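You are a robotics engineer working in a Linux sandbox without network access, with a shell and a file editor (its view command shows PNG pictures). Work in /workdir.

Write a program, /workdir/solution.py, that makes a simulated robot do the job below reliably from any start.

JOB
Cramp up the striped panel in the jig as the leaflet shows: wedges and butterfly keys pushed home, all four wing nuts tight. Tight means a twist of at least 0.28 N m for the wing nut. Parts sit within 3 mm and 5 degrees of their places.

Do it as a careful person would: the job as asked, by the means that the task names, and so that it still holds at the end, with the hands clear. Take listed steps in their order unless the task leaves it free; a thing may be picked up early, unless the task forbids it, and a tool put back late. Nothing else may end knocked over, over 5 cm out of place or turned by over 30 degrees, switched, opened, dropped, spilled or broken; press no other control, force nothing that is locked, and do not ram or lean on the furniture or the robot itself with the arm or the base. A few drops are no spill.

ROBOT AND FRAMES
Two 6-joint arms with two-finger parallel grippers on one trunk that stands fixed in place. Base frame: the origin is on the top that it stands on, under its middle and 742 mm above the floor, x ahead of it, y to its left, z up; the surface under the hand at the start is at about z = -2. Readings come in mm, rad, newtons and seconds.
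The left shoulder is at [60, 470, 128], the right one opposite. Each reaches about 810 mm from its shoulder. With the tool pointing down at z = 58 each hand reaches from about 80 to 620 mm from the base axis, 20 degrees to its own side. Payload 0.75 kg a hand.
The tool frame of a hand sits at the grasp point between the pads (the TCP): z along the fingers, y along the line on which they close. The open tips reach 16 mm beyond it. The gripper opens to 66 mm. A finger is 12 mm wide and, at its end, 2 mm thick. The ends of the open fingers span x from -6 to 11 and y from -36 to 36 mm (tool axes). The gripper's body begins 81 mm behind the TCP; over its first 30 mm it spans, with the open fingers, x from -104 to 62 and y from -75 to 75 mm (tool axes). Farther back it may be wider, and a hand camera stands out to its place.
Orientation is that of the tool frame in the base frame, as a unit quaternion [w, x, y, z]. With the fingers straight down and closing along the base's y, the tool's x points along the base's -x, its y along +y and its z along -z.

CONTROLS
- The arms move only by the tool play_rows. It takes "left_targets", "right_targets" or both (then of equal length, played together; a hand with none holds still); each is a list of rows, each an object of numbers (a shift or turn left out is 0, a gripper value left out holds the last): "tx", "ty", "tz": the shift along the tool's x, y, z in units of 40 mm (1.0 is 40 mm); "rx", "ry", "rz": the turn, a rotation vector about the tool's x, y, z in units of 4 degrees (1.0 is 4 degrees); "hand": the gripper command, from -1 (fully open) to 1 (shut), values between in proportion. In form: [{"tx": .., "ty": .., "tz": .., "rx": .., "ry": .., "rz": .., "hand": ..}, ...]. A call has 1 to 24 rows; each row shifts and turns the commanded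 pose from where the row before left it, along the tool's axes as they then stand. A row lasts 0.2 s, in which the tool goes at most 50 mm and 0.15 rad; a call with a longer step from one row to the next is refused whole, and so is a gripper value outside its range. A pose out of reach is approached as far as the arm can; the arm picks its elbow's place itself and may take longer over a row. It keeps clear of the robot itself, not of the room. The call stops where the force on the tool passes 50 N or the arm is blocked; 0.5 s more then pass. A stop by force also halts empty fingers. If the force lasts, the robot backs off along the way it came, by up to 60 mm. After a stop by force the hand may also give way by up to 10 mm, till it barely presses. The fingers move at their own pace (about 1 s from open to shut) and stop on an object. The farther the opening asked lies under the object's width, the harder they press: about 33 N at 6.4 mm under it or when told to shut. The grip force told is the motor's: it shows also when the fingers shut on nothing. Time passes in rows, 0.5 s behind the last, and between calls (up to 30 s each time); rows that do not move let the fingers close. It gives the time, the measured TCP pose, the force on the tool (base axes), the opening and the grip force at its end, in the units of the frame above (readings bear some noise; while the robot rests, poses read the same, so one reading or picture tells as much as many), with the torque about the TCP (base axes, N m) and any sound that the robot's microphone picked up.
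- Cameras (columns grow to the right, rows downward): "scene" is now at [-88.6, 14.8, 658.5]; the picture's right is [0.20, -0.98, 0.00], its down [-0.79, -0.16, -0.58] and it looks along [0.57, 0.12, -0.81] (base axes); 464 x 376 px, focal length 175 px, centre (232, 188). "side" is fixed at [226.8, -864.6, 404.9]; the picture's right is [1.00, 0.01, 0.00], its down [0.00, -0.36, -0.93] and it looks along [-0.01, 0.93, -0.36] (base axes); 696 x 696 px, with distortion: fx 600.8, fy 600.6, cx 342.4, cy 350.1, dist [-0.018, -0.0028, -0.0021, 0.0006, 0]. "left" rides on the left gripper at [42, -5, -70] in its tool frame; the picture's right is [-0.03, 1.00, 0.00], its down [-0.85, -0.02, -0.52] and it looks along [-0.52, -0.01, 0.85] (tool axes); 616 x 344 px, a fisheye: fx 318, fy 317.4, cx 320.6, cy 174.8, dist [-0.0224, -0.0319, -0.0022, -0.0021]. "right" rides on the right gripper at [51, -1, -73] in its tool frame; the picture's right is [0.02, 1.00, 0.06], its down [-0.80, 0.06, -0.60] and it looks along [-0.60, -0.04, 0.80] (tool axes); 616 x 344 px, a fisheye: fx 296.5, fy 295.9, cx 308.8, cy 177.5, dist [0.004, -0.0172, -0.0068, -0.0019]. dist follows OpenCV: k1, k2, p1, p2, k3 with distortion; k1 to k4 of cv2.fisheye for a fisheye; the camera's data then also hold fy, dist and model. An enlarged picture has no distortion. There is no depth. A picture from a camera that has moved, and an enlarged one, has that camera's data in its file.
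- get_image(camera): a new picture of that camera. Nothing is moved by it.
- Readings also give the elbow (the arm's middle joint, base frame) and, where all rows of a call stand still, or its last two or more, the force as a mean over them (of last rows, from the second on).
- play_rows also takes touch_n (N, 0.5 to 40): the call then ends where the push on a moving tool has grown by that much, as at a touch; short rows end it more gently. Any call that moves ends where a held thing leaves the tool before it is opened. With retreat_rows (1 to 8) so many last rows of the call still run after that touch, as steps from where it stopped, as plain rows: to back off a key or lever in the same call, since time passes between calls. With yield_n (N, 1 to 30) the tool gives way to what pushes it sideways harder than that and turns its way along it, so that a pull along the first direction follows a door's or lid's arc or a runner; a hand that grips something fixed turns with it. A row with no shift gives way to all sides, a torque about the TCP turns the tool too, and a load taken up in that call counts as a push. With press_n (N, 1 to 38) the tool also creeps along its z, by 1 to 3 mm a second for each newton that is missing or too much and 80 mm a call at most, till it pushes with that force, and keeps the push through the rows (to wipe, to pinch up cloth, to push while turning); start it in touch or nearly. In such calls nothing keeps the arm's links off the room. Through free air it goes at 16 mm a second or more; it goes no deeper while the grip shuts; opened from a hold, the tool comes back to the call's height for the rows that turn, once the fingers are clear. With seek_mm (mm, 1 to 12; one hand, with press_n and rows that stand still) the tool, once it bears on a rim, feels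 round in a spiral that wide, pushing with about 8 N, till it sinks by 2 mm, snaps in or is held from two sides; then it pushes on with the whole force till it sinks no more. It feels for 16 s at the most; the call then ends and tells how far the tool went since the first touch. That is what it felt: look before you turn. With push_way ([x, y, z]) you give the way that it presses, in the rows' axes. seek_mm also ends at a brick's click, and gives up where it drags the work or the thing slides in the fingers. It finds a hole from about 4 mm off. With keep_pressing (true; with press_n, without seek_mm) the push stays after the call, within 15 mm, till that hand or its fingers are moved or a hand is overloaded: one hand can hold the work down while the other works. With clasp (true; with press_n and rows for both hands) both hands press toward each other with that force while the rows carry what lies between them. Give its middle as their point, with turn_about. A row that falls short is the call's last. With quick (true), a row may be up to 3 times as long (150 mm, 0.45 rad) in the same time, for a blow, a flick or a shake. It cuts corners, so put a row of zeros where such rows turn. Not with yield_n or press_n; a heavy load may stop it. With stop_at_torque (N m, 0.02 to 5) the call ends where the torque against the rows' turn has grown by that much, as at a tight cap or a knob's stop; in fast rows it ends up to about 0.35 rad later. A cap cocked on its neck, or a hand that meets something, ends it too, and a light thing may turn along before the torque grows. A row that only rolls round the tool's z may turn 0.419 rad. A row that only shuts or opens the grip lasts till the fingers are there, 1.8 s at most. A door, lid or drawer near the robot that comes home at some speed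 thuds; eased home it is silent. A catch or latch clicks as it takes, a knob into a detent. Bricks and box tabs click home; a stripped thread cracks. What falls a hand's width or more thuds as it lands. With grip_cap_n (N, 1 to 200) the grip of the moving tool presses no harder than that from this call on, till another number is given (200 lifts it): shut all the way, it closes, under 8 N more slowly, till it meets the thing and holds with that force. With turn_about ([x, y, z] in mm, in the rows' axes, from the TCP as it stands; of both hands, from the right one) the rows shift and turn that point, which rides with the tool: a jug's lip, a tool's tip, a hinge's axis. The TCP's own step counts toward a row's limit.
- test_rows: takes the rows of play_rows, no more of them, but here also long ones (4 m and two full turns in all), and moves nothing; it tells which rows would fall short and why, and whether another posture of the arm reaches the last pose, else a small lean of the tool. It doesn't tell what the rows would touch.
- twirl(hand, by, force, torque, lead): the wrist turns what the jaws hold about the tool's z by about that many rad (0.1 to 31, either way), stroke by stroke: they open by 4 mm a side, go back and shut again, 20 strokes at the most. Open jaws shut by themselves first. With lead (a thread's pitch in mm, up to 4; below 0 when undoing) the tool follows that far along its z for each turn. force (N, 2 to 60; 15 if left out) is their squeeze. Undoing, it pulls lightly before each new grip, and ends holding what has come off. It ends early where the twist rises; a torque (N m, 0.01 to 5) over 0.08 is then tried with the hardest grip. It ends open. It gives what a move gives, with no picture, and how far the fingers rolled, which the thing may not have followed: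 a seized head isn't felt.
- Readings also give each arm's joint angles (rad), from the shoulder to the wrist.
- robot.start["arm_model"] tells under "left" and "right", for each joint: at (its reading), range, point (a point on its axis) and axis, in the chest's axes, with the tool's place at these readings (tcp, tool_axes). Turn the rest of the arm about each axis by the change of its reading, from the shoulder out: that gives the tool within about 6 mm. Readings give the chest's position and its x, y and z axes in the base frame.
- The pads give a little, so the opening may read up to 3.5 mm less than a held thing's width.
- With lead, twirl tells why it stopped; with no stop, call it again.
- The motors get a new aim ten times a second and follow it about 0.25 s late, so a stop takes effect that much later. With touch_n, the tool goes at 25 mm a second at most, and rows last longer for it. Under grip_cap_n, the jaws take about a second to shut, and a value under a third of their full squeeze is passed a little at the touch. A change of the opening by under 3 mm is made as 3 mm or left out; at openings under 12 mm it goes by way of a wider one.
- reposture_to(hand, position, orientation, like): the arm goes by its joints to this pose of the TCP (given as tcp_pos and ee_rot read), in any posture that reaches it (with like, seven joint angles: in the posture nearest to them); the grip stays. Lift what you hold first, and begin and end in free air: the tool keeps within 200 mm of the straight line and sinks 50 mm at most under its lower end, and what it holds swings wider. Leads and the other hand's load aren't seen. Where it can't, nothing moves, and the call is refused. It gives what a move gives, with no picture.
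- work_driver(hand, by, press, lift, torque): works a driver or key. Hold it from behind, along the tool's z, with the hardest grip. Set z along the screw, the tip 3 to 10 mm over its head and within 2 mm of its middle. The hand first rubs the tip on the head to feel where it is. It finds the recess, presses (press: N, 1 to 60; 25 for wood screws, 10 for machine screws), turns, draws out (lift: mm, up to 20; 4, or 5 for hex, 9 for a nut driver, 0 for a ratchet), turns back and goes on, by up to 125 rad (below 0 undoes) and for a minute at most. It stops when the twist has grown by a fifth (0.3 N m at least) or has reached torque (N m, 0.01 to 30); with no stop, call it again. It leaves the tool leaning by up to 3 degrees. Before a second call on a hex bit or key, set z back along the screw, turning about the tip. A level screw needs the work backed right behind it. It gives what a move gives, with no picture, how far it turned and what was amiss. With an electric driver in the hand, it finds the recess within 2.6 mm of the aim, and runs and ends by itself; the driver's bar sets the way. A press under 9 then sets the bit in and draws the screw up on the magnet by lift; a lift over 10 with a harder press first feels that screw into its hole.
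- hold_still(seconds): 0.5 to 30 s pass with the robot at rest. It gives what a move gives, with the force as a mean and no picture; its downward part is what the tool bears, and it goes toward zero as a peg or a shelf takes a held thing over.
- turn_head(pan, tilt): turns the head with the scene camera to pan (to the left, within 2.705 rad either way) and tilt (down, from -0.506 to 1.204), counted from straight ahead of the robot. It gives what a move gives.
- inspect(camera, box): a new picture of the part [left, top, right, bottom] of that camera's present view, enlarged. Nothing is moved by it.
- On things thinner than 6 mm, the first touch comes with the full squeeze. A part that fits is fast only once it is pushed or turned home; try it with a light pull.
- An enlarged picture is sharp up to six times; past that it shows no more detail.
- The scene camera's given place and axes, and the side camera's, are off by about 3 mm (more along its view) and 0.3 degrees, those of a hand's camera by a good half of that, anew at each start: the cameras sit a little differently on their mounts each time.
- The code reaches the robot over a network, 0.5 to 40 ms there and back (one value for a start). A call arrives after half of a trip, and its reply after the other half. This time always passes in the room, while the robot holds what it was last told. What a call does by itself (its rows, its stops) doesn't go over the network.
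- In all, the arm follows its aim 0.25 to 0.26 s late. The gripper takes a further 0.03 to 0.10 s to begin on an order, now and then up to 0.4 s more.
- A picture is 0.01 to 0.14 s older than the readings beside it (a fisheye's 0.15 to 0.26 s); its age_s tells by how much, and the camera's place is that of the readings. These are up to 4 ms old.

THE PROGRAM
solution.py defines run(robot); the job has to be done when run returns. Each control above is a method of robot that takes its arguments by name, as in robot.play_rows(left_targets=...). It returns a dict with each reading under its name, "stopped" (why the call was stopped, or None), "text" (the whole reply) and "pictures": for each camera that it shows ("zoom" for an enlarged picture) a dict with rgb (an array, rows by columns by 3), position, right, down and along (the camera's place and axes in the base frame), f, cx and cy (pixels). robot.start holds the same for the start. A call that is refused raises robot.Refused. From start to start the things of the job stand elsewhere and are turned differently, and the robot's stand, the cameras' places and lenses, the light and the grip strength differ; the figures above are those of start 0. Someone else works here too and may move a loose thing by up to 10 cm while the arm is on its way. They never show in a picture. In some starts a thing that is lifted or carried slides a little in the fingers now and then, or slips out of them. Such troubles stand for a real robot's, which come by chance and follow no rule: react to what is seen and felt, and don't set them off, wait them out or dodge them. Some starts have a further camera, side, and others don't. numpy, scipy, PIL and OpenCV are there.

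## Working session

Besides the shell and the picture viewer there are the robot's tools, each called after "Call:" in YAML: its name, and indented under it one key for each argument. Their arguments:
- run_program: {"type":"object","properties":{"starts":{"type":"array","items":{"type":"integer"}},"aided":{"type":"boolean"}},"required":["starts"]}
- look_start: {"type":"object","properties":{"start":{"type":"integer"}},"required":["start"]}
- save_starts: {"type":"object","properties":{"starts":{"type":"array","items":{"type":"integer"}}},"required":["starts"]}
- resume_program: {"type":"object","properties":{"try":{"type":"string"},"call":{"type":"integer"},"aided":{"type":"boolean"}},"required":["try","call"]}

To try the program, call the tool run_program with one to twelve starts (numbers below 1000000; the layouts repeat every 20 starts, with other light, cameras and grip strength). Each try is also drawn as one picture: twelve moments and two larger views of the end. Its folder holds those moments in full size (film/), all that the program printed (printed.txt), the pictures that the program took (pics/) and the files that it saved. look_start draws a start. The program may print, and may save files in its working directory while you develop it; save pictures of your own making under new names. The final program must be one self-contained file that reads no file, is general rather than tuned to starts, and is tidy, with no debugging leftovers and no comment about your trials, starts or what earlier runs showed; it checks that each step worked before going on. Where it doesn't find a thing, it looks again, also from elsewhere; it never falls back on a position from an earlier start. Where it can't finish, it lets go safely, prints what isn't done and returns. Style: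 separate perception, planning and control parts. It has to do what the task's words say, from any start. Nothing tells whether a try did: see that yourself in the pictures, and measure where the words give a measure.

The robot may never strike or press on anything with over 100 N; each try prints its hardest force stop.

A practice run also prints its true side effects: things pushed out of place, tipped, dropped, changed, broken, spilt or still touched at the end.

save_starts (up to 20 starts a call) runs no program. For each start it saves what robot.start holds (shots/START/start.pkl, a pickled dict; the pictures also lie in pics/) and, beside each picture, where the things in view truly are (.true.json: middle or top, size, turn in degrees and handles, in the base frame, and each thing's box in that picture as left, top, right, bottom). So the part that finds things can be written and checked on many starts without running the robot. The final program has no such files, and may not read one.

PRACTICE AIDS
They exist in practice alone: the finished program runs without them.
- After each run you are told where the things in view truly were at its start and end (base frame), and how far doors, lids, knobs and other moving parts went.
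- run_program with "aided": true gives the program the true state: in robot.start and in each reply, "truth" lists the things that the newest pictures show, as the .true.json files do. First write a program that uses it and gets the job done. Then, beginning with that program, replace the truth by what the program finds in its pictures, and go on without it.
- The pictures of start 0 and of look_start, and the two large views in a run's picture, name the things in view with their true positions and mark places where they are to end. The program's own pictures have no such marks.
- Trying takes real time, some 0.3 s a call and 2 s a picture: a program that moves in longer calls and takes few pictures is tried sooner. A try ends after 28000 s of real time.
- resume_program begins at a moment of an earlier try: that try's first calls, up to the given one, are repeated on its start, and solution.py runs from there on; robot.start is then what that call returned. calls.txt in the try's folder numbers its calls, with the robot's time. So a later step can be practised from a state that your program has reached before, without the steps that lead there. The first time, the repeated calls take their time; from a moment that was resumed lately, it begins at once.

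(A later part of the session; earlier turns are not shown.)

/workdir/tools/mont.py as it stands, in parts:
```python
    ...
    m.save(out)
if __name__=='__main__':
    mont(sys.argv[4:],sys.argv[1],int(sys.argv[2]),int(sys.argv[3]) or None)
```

View /workdir/view/a.png

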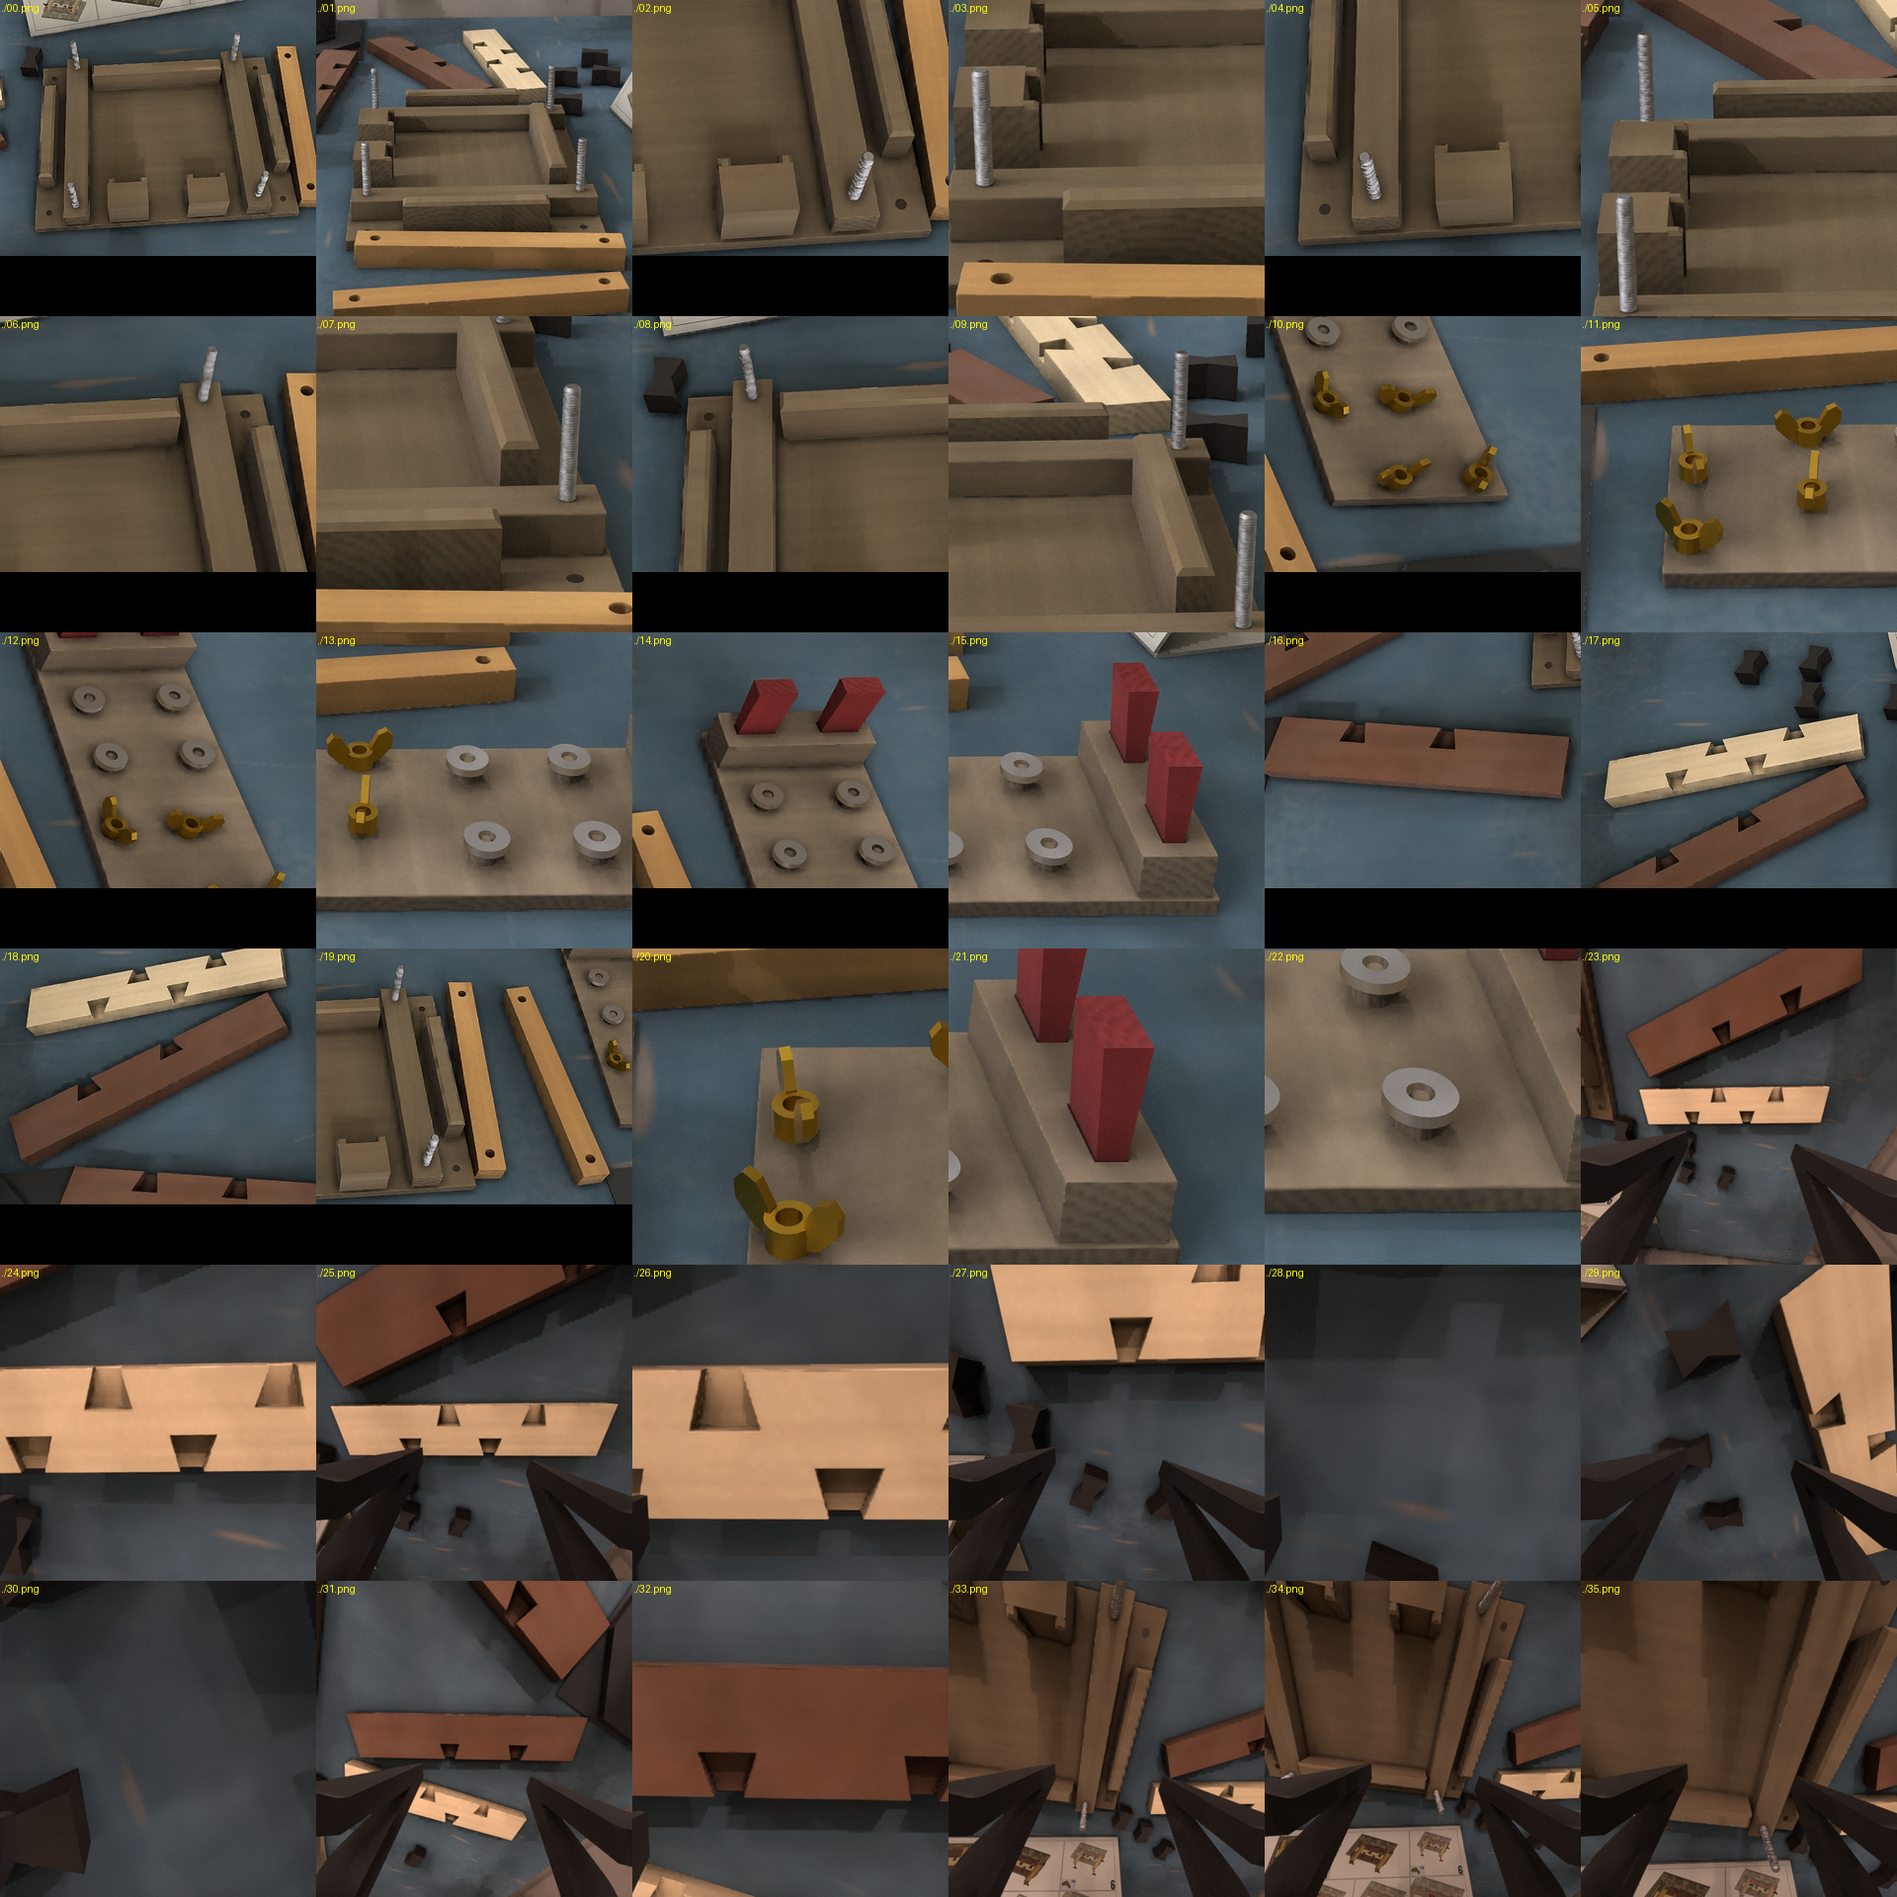

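View /workdir/view/b.png

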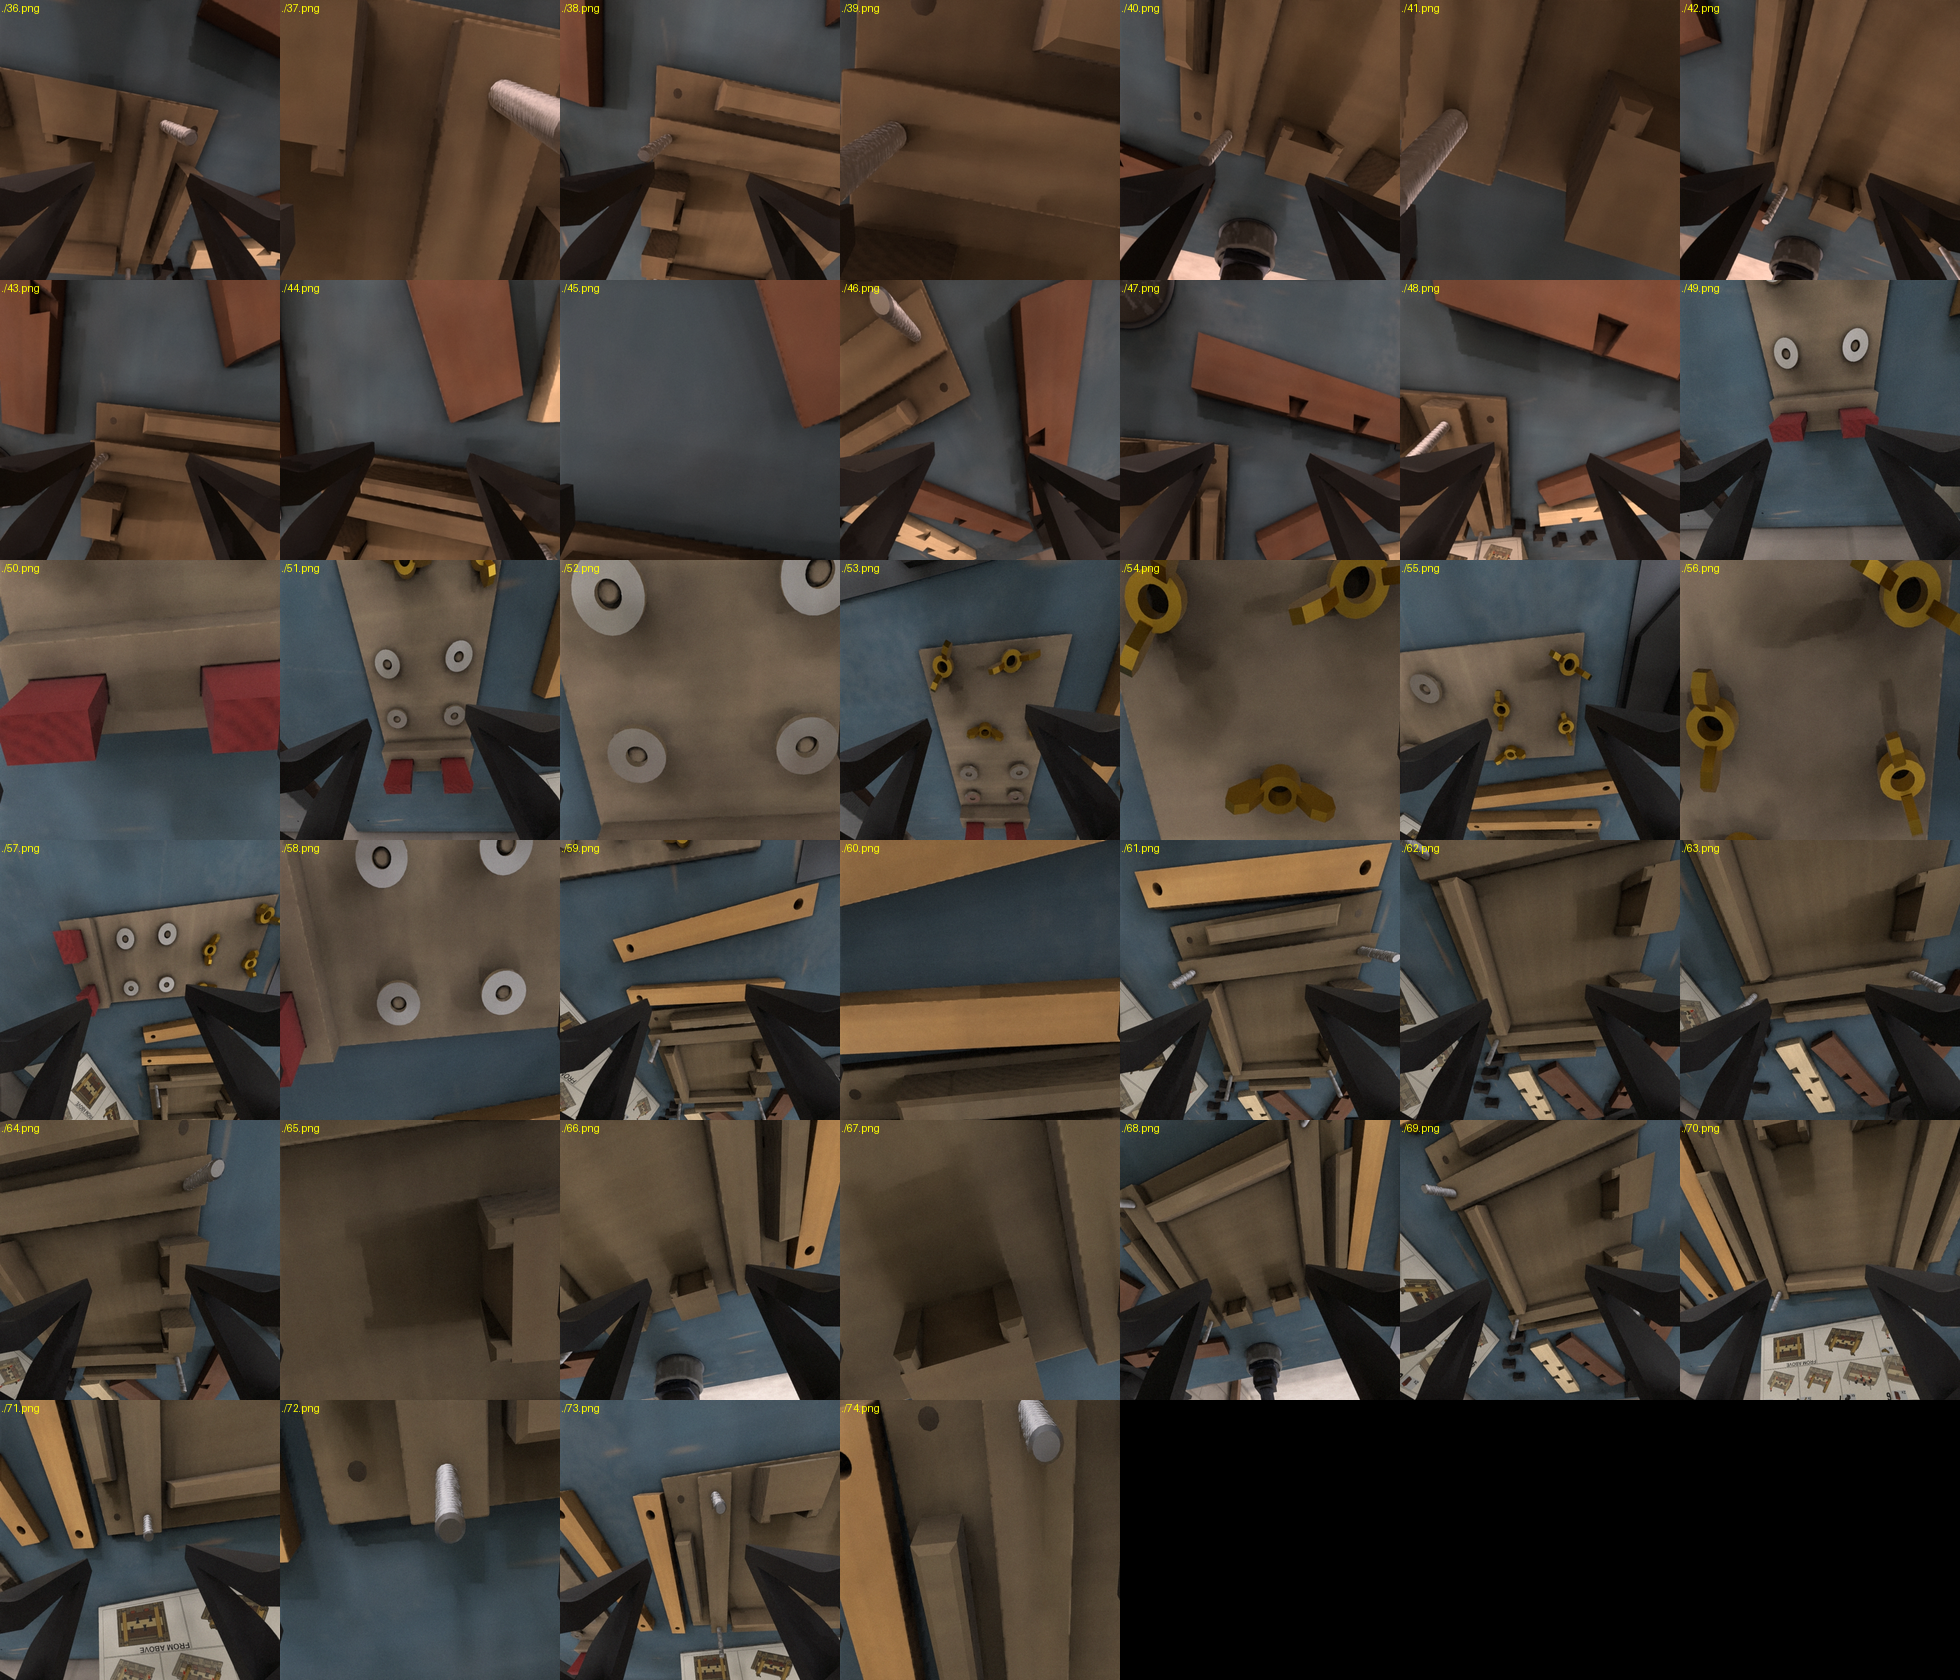

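```bash
cd /workdir; cat > tools/grid.py <<'EOF'
import sys, numpy as np, cv2
def grid(f,k=2,gain=1.0,crop=None):
    im=cv2.imread(f); im=np.clip(im*gain,0,255).astype(np.uint8)
    h,w=im.shape[:2]
    im=cv2.resize(im,None,fx=k,fy=k,interpolation=cv2.INTER_CUBIC)
    for x in range(0,w,50):
        for y in range(0,h,50):
            cv2.drawMarker(im,(int((x+.5)*k),int((y+.5)*k)),(0,255,0),cv2.MARKER_CROSS,5)
        cv2.putText(im,str(x),(int(x*k),12),0,0.4,(0,255,255))
    for y in range(0,h,50): cv2.putText(im,str(y),(0,int(y*k)),0,0.4,(0,255,255))
    return im
if __name__=='__main__':
    ims=[grid(f,float(sys.argv[2]),float(sys.argv[3])) for f in sys.argv[4:]]
    H=max(i.shape[0] for i in ims)
    cv2.imwrite(sys.argv[1],np.hstack([np.pad(i,((0,H-i.shape[0]),(0,0),(0,0))) for i in ims]))
EOF
python3 tools/grid.py view/a.png 3 1.5 g/00.png; python3 tools/grid.py view/b.png 2 1.5 g/01.png
```

```text
(no output)
```

View /workdir/view/a.png

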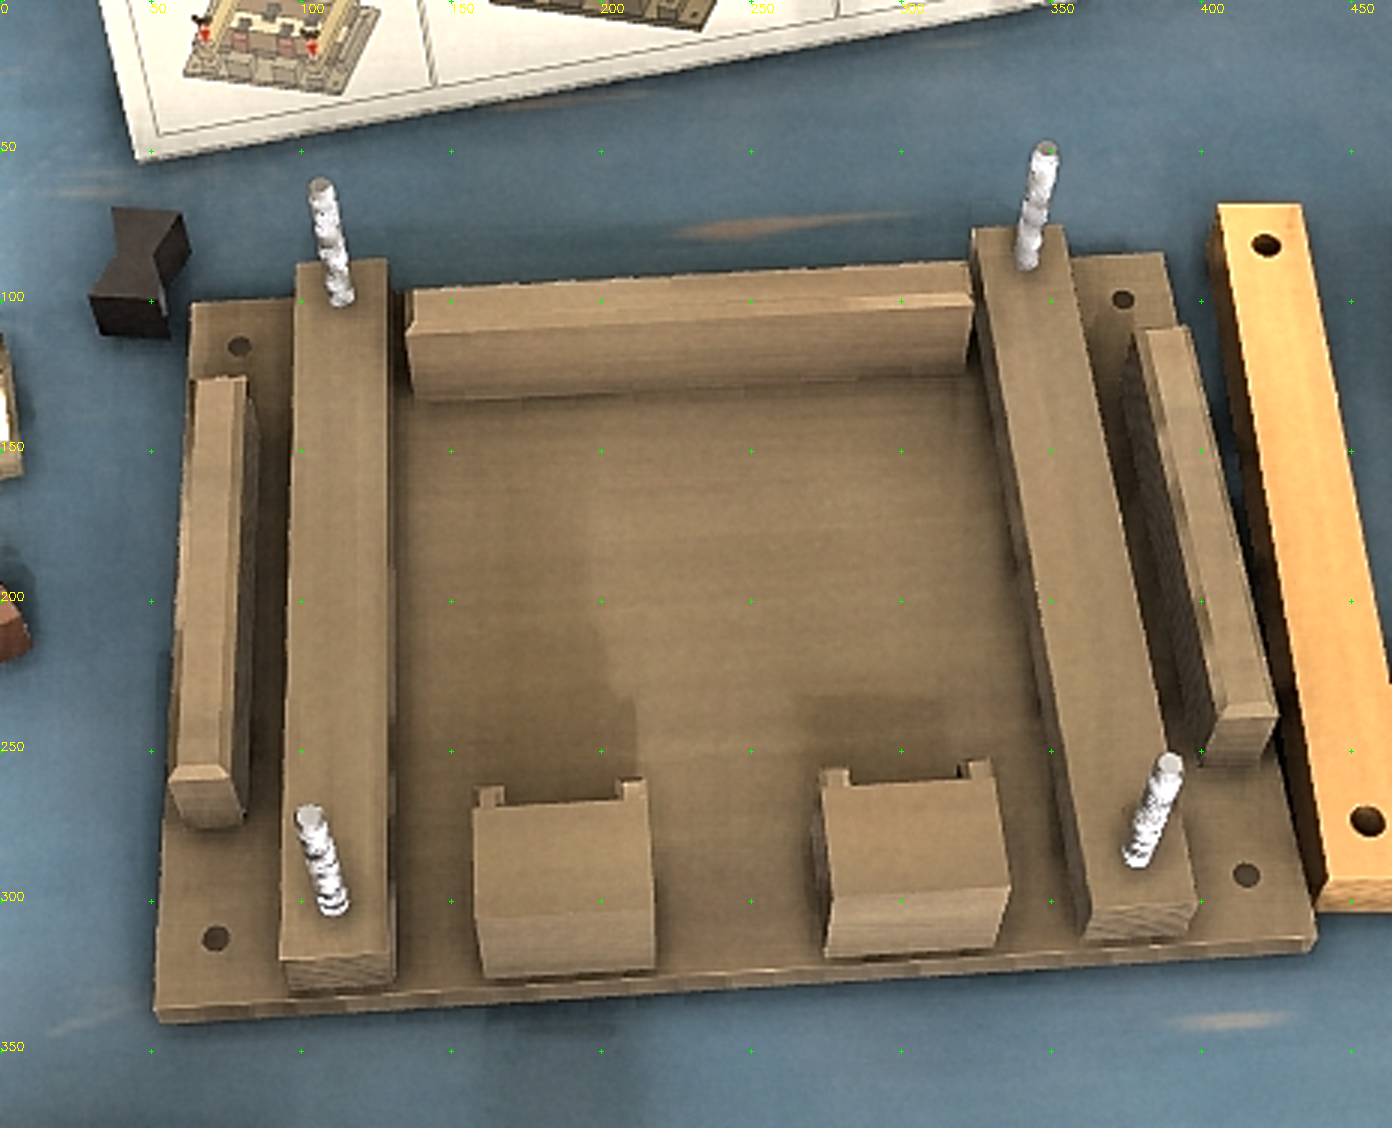

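View /workdir/view/b.png

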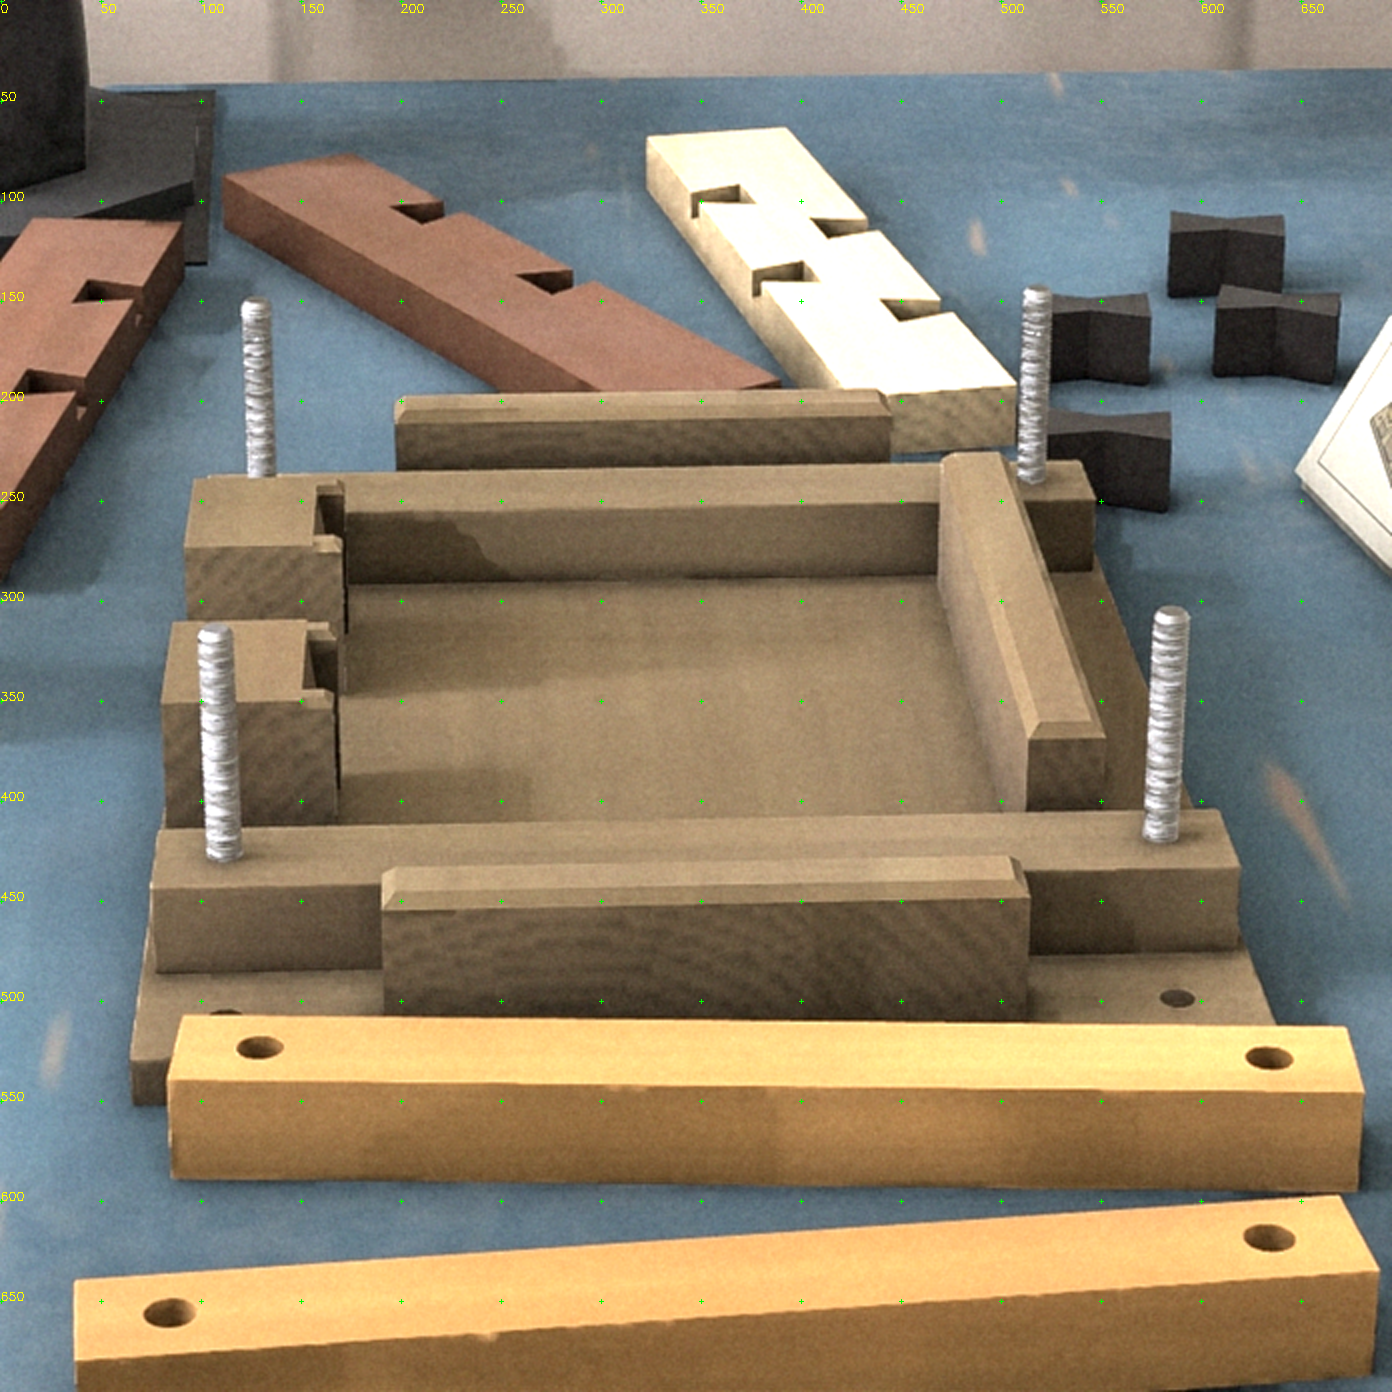

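```bash
cd /workdir; cat > tools/click.py <<'EOF'
import pickle,numpy as np
from scipy.optimize import least_squares
from scipy.spatial.transform import Rotation as Rot
L=pickle.load(open('runs/005_start9/log.pkl','rb'))
P0=dict(px0=-125,px1=125,py=165,pz=10,dx=107,dy=146,rx=124,ry0=98,ry1=126,rz=32,sx=108,sy=112,sz=92,fx0=78,fx1=98,fy=88,fz=44,c=2,cz=4,ex=70,ey0=141,ey1=157,ez=42,bx0=-125,bx1=-92,bx2=-84,by0=22,by1=68,bz=48,sw=16)
A=[ # scene 3x
('px1,py,pz',191,304),('px1,-py,pz',1162,252),('px0,-py,pz',1312,938),('px0,py,pz',155,1011),('px0,py,0',158,1023),
('dx,dy,pz',239,346),('dx,-dy,pz',1123,299),('-dx,-dy,pz',1247,875),('-dx,dy,pz',216,938),
('rx,ry1,rz',297,262),('rx,ry0,rz',387,258),('-rx,ry1,rz',279,961),('-rx,ry0,rz',389,956),('-rx,ry1,pz',288,991),
('rx,-ry0,rz',971,229),('rx,-ry1,rz',1061,225),('-rx,-ry0,rz',1091,908),('-rx,-ry1,rz',1197,903),('-rx,-ry0,pz',1083,940),
('sx,sy,sz',321,186),('sx,-sy,sz',1046,149),('-sx,sy,sz',308,816),('-sx,-sy,sz',1170,763),('sx,sy,rz',342,298),('sx,-sy,rz',1027,262),('-sx,sy,rz',335,905),('-sx,-sy,rz',1137,857),
('fx1-c,fy-c,fz',414,290),('fx1-c,-fy+c,fz',966,261),('fx0,fy,fz-cz',407,334),('fx0,-fy,fz-cz',974,303),('fx0,fy,pz',416,402),('fx0,-fy,pz',966,374),
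('-ex,ey1,ez-cz',168,783),('-ex,ey0,ez-cz',229,781),('-ex+c,ey1-c,ez',175,768),('-ex+c,ey0+c,ez',221,765),('ex-c,ey1-c,ez',197,379),('-ex,ey1,pz',186,829),('-ex,ey0,pz',243,826),
('-ex,-ey0,ez-cz',1217,719),('-ex,-ey1,ez-cz',1278,715),('ex-c,-ey0-c,ez',1145,329),
('bx0,by1,bz',474,918),('bx0,by0,bz',655,908),('bx0,by1,pz',484,977),('bx0,by0,pz',654,968),('bx0,-by0,bz',832,896),('bx0,-by1,bz',1010,886),('bx1,-(by0+by1)/2+sw,bz',849,785),('bx1,-(by0+by1)/2-sw,bz',972,778),('bx2,by1-1,bz',480,788),('bx2,by0+1,bz',643,779)]
B=[('-sx,sy,sz',256,301),('sx,sy,sz',1037,289),('-sx,-sy,sz',215,629),('sx,-sy,sz',1171,611),('sx,sy,rz',1031,480),('-sx,-sy,rz',224,856),('sx,-sy,rz',1161,836),
('-rx,-ry0,rz',159,829),('-rx,-ry1,rz',152,887),('rx,-ry0,rz',1218,809),('rx,-ry1,rz',1240,866),('rx,-ry1,pz',1236,950),('-rx,-ry1,pz',156,972),
('-ex,-ey1,ez-cz',383,910),('ex,-ey1,ez-cz',1030,897),('-ex+c,-ey1+c,ez',391,893),('-ex+c,-ey0-c,ez',393,868),('ex-c,-ey0-c,ez',1012,856),('ex-c,-ey1+c,ez',1021,881),
('fx0,-fy,fz-cz',1029,739),('fx1,-fy,fz-cz',1106,737),('fx0+c,-fy+c,fz',1034,722),('fx1-c,-fy+c,fz',1093,721),('px0,-py,pz',131,1062),('px0,-py,0',133,1104),('dx,-dy,pz',1177,998),
('bx0,-by1,bz',163,702),('bx0,-by0,bz',173,622),('bx1,-by0,bz',307,620),('bx0,by0,bz',186,546),('bx0,by1,bz',193,478)]
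names=list(P0);S=282.3/280
def res(x):
    d=dict(zip(names,x));o=x[len(names):]
    out=[]
    for k,(pts,pic,z) in enumerate(((A,L[0]['pic'],3),(B,L[1]['pic'],2))):
        R=np.array([pic['right'],pic['down'],pic['along']]);e=o[3+6*k:9+6*k]
        X=np.array([eval(p[0],d) for p in pts],float)*S@Rot.from_euler('z',o[2]).as_matrix().T+[o[0],o[1],-1]
        v=(X-pic['position']-e[:3])@(R@Rot.from_rotvec(e[3:]).as_matrix()).T
        u=v[:,:2]/v[:,2:]*pic['f']+[pic['cx'],pic['cy']]
        out+=list((u-np.array([p[1:] for p in pts])/z).ravel())+list(e[:3]/6)+list(e[3:]/0.01)
    return np.array(out)
r=least_squares(res,np.r_[list(P0.values()),300,-55,0,np.zeros(12)])
print({k:round(float(v),1) for k,v in zip(names,r.x)},r.x[len(names):].round(3),r.fun.std(),abs(r.fun).max())
EOF
python3 tools/click.py; python3 tools/grid.py view/a.png 1.4 1.6 g/20.png g/21.png;  python3 tools/grid.py view/b.png 1.4 2 g/05.png g/67.png
```

```text
{'px0': -125.1, 'px1': 124.5, 'py': 165.0, 'pz': 11.2, 'dx': 105.1, 'dy': 148.3, 'rx': 122.0, 'ry0': 97.2, 'ry1': 126.7, 'rz': 33.0, 'sx': 106.3, 'sy': 112.0, 'sz': 89.0, 'fx0': 78.2, 'fx1': 96.1, 'fy': 90.2, 'fz': 51.3, 'c': 2.2, 'cz': 2.9, 'ex': 70.1, 'ey0': 141.1, 'ey1': 157.9, 'ez': 44.9, 'bx0': -122.0, 'bx1': -89.5, 'bx2': -83.6, 'by0': 24.3, 'by1': 72.0, 'bz': 53.4, 'sw': 17.1} [ 2.92287e+02 -5.79790e+01 -3.60000e-02 -3.80000e-02  2.41000e-01
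 -2.20000e-02  0.00000e+00 -3.00000e-03  0.00000e+00  3.80000e-02
 -2.41000e-01 -6.07000e-01  1.00000e-03 -3.00000e-03 -0.00000e+00] 0.4825866313180627 2.1868658387526807
```

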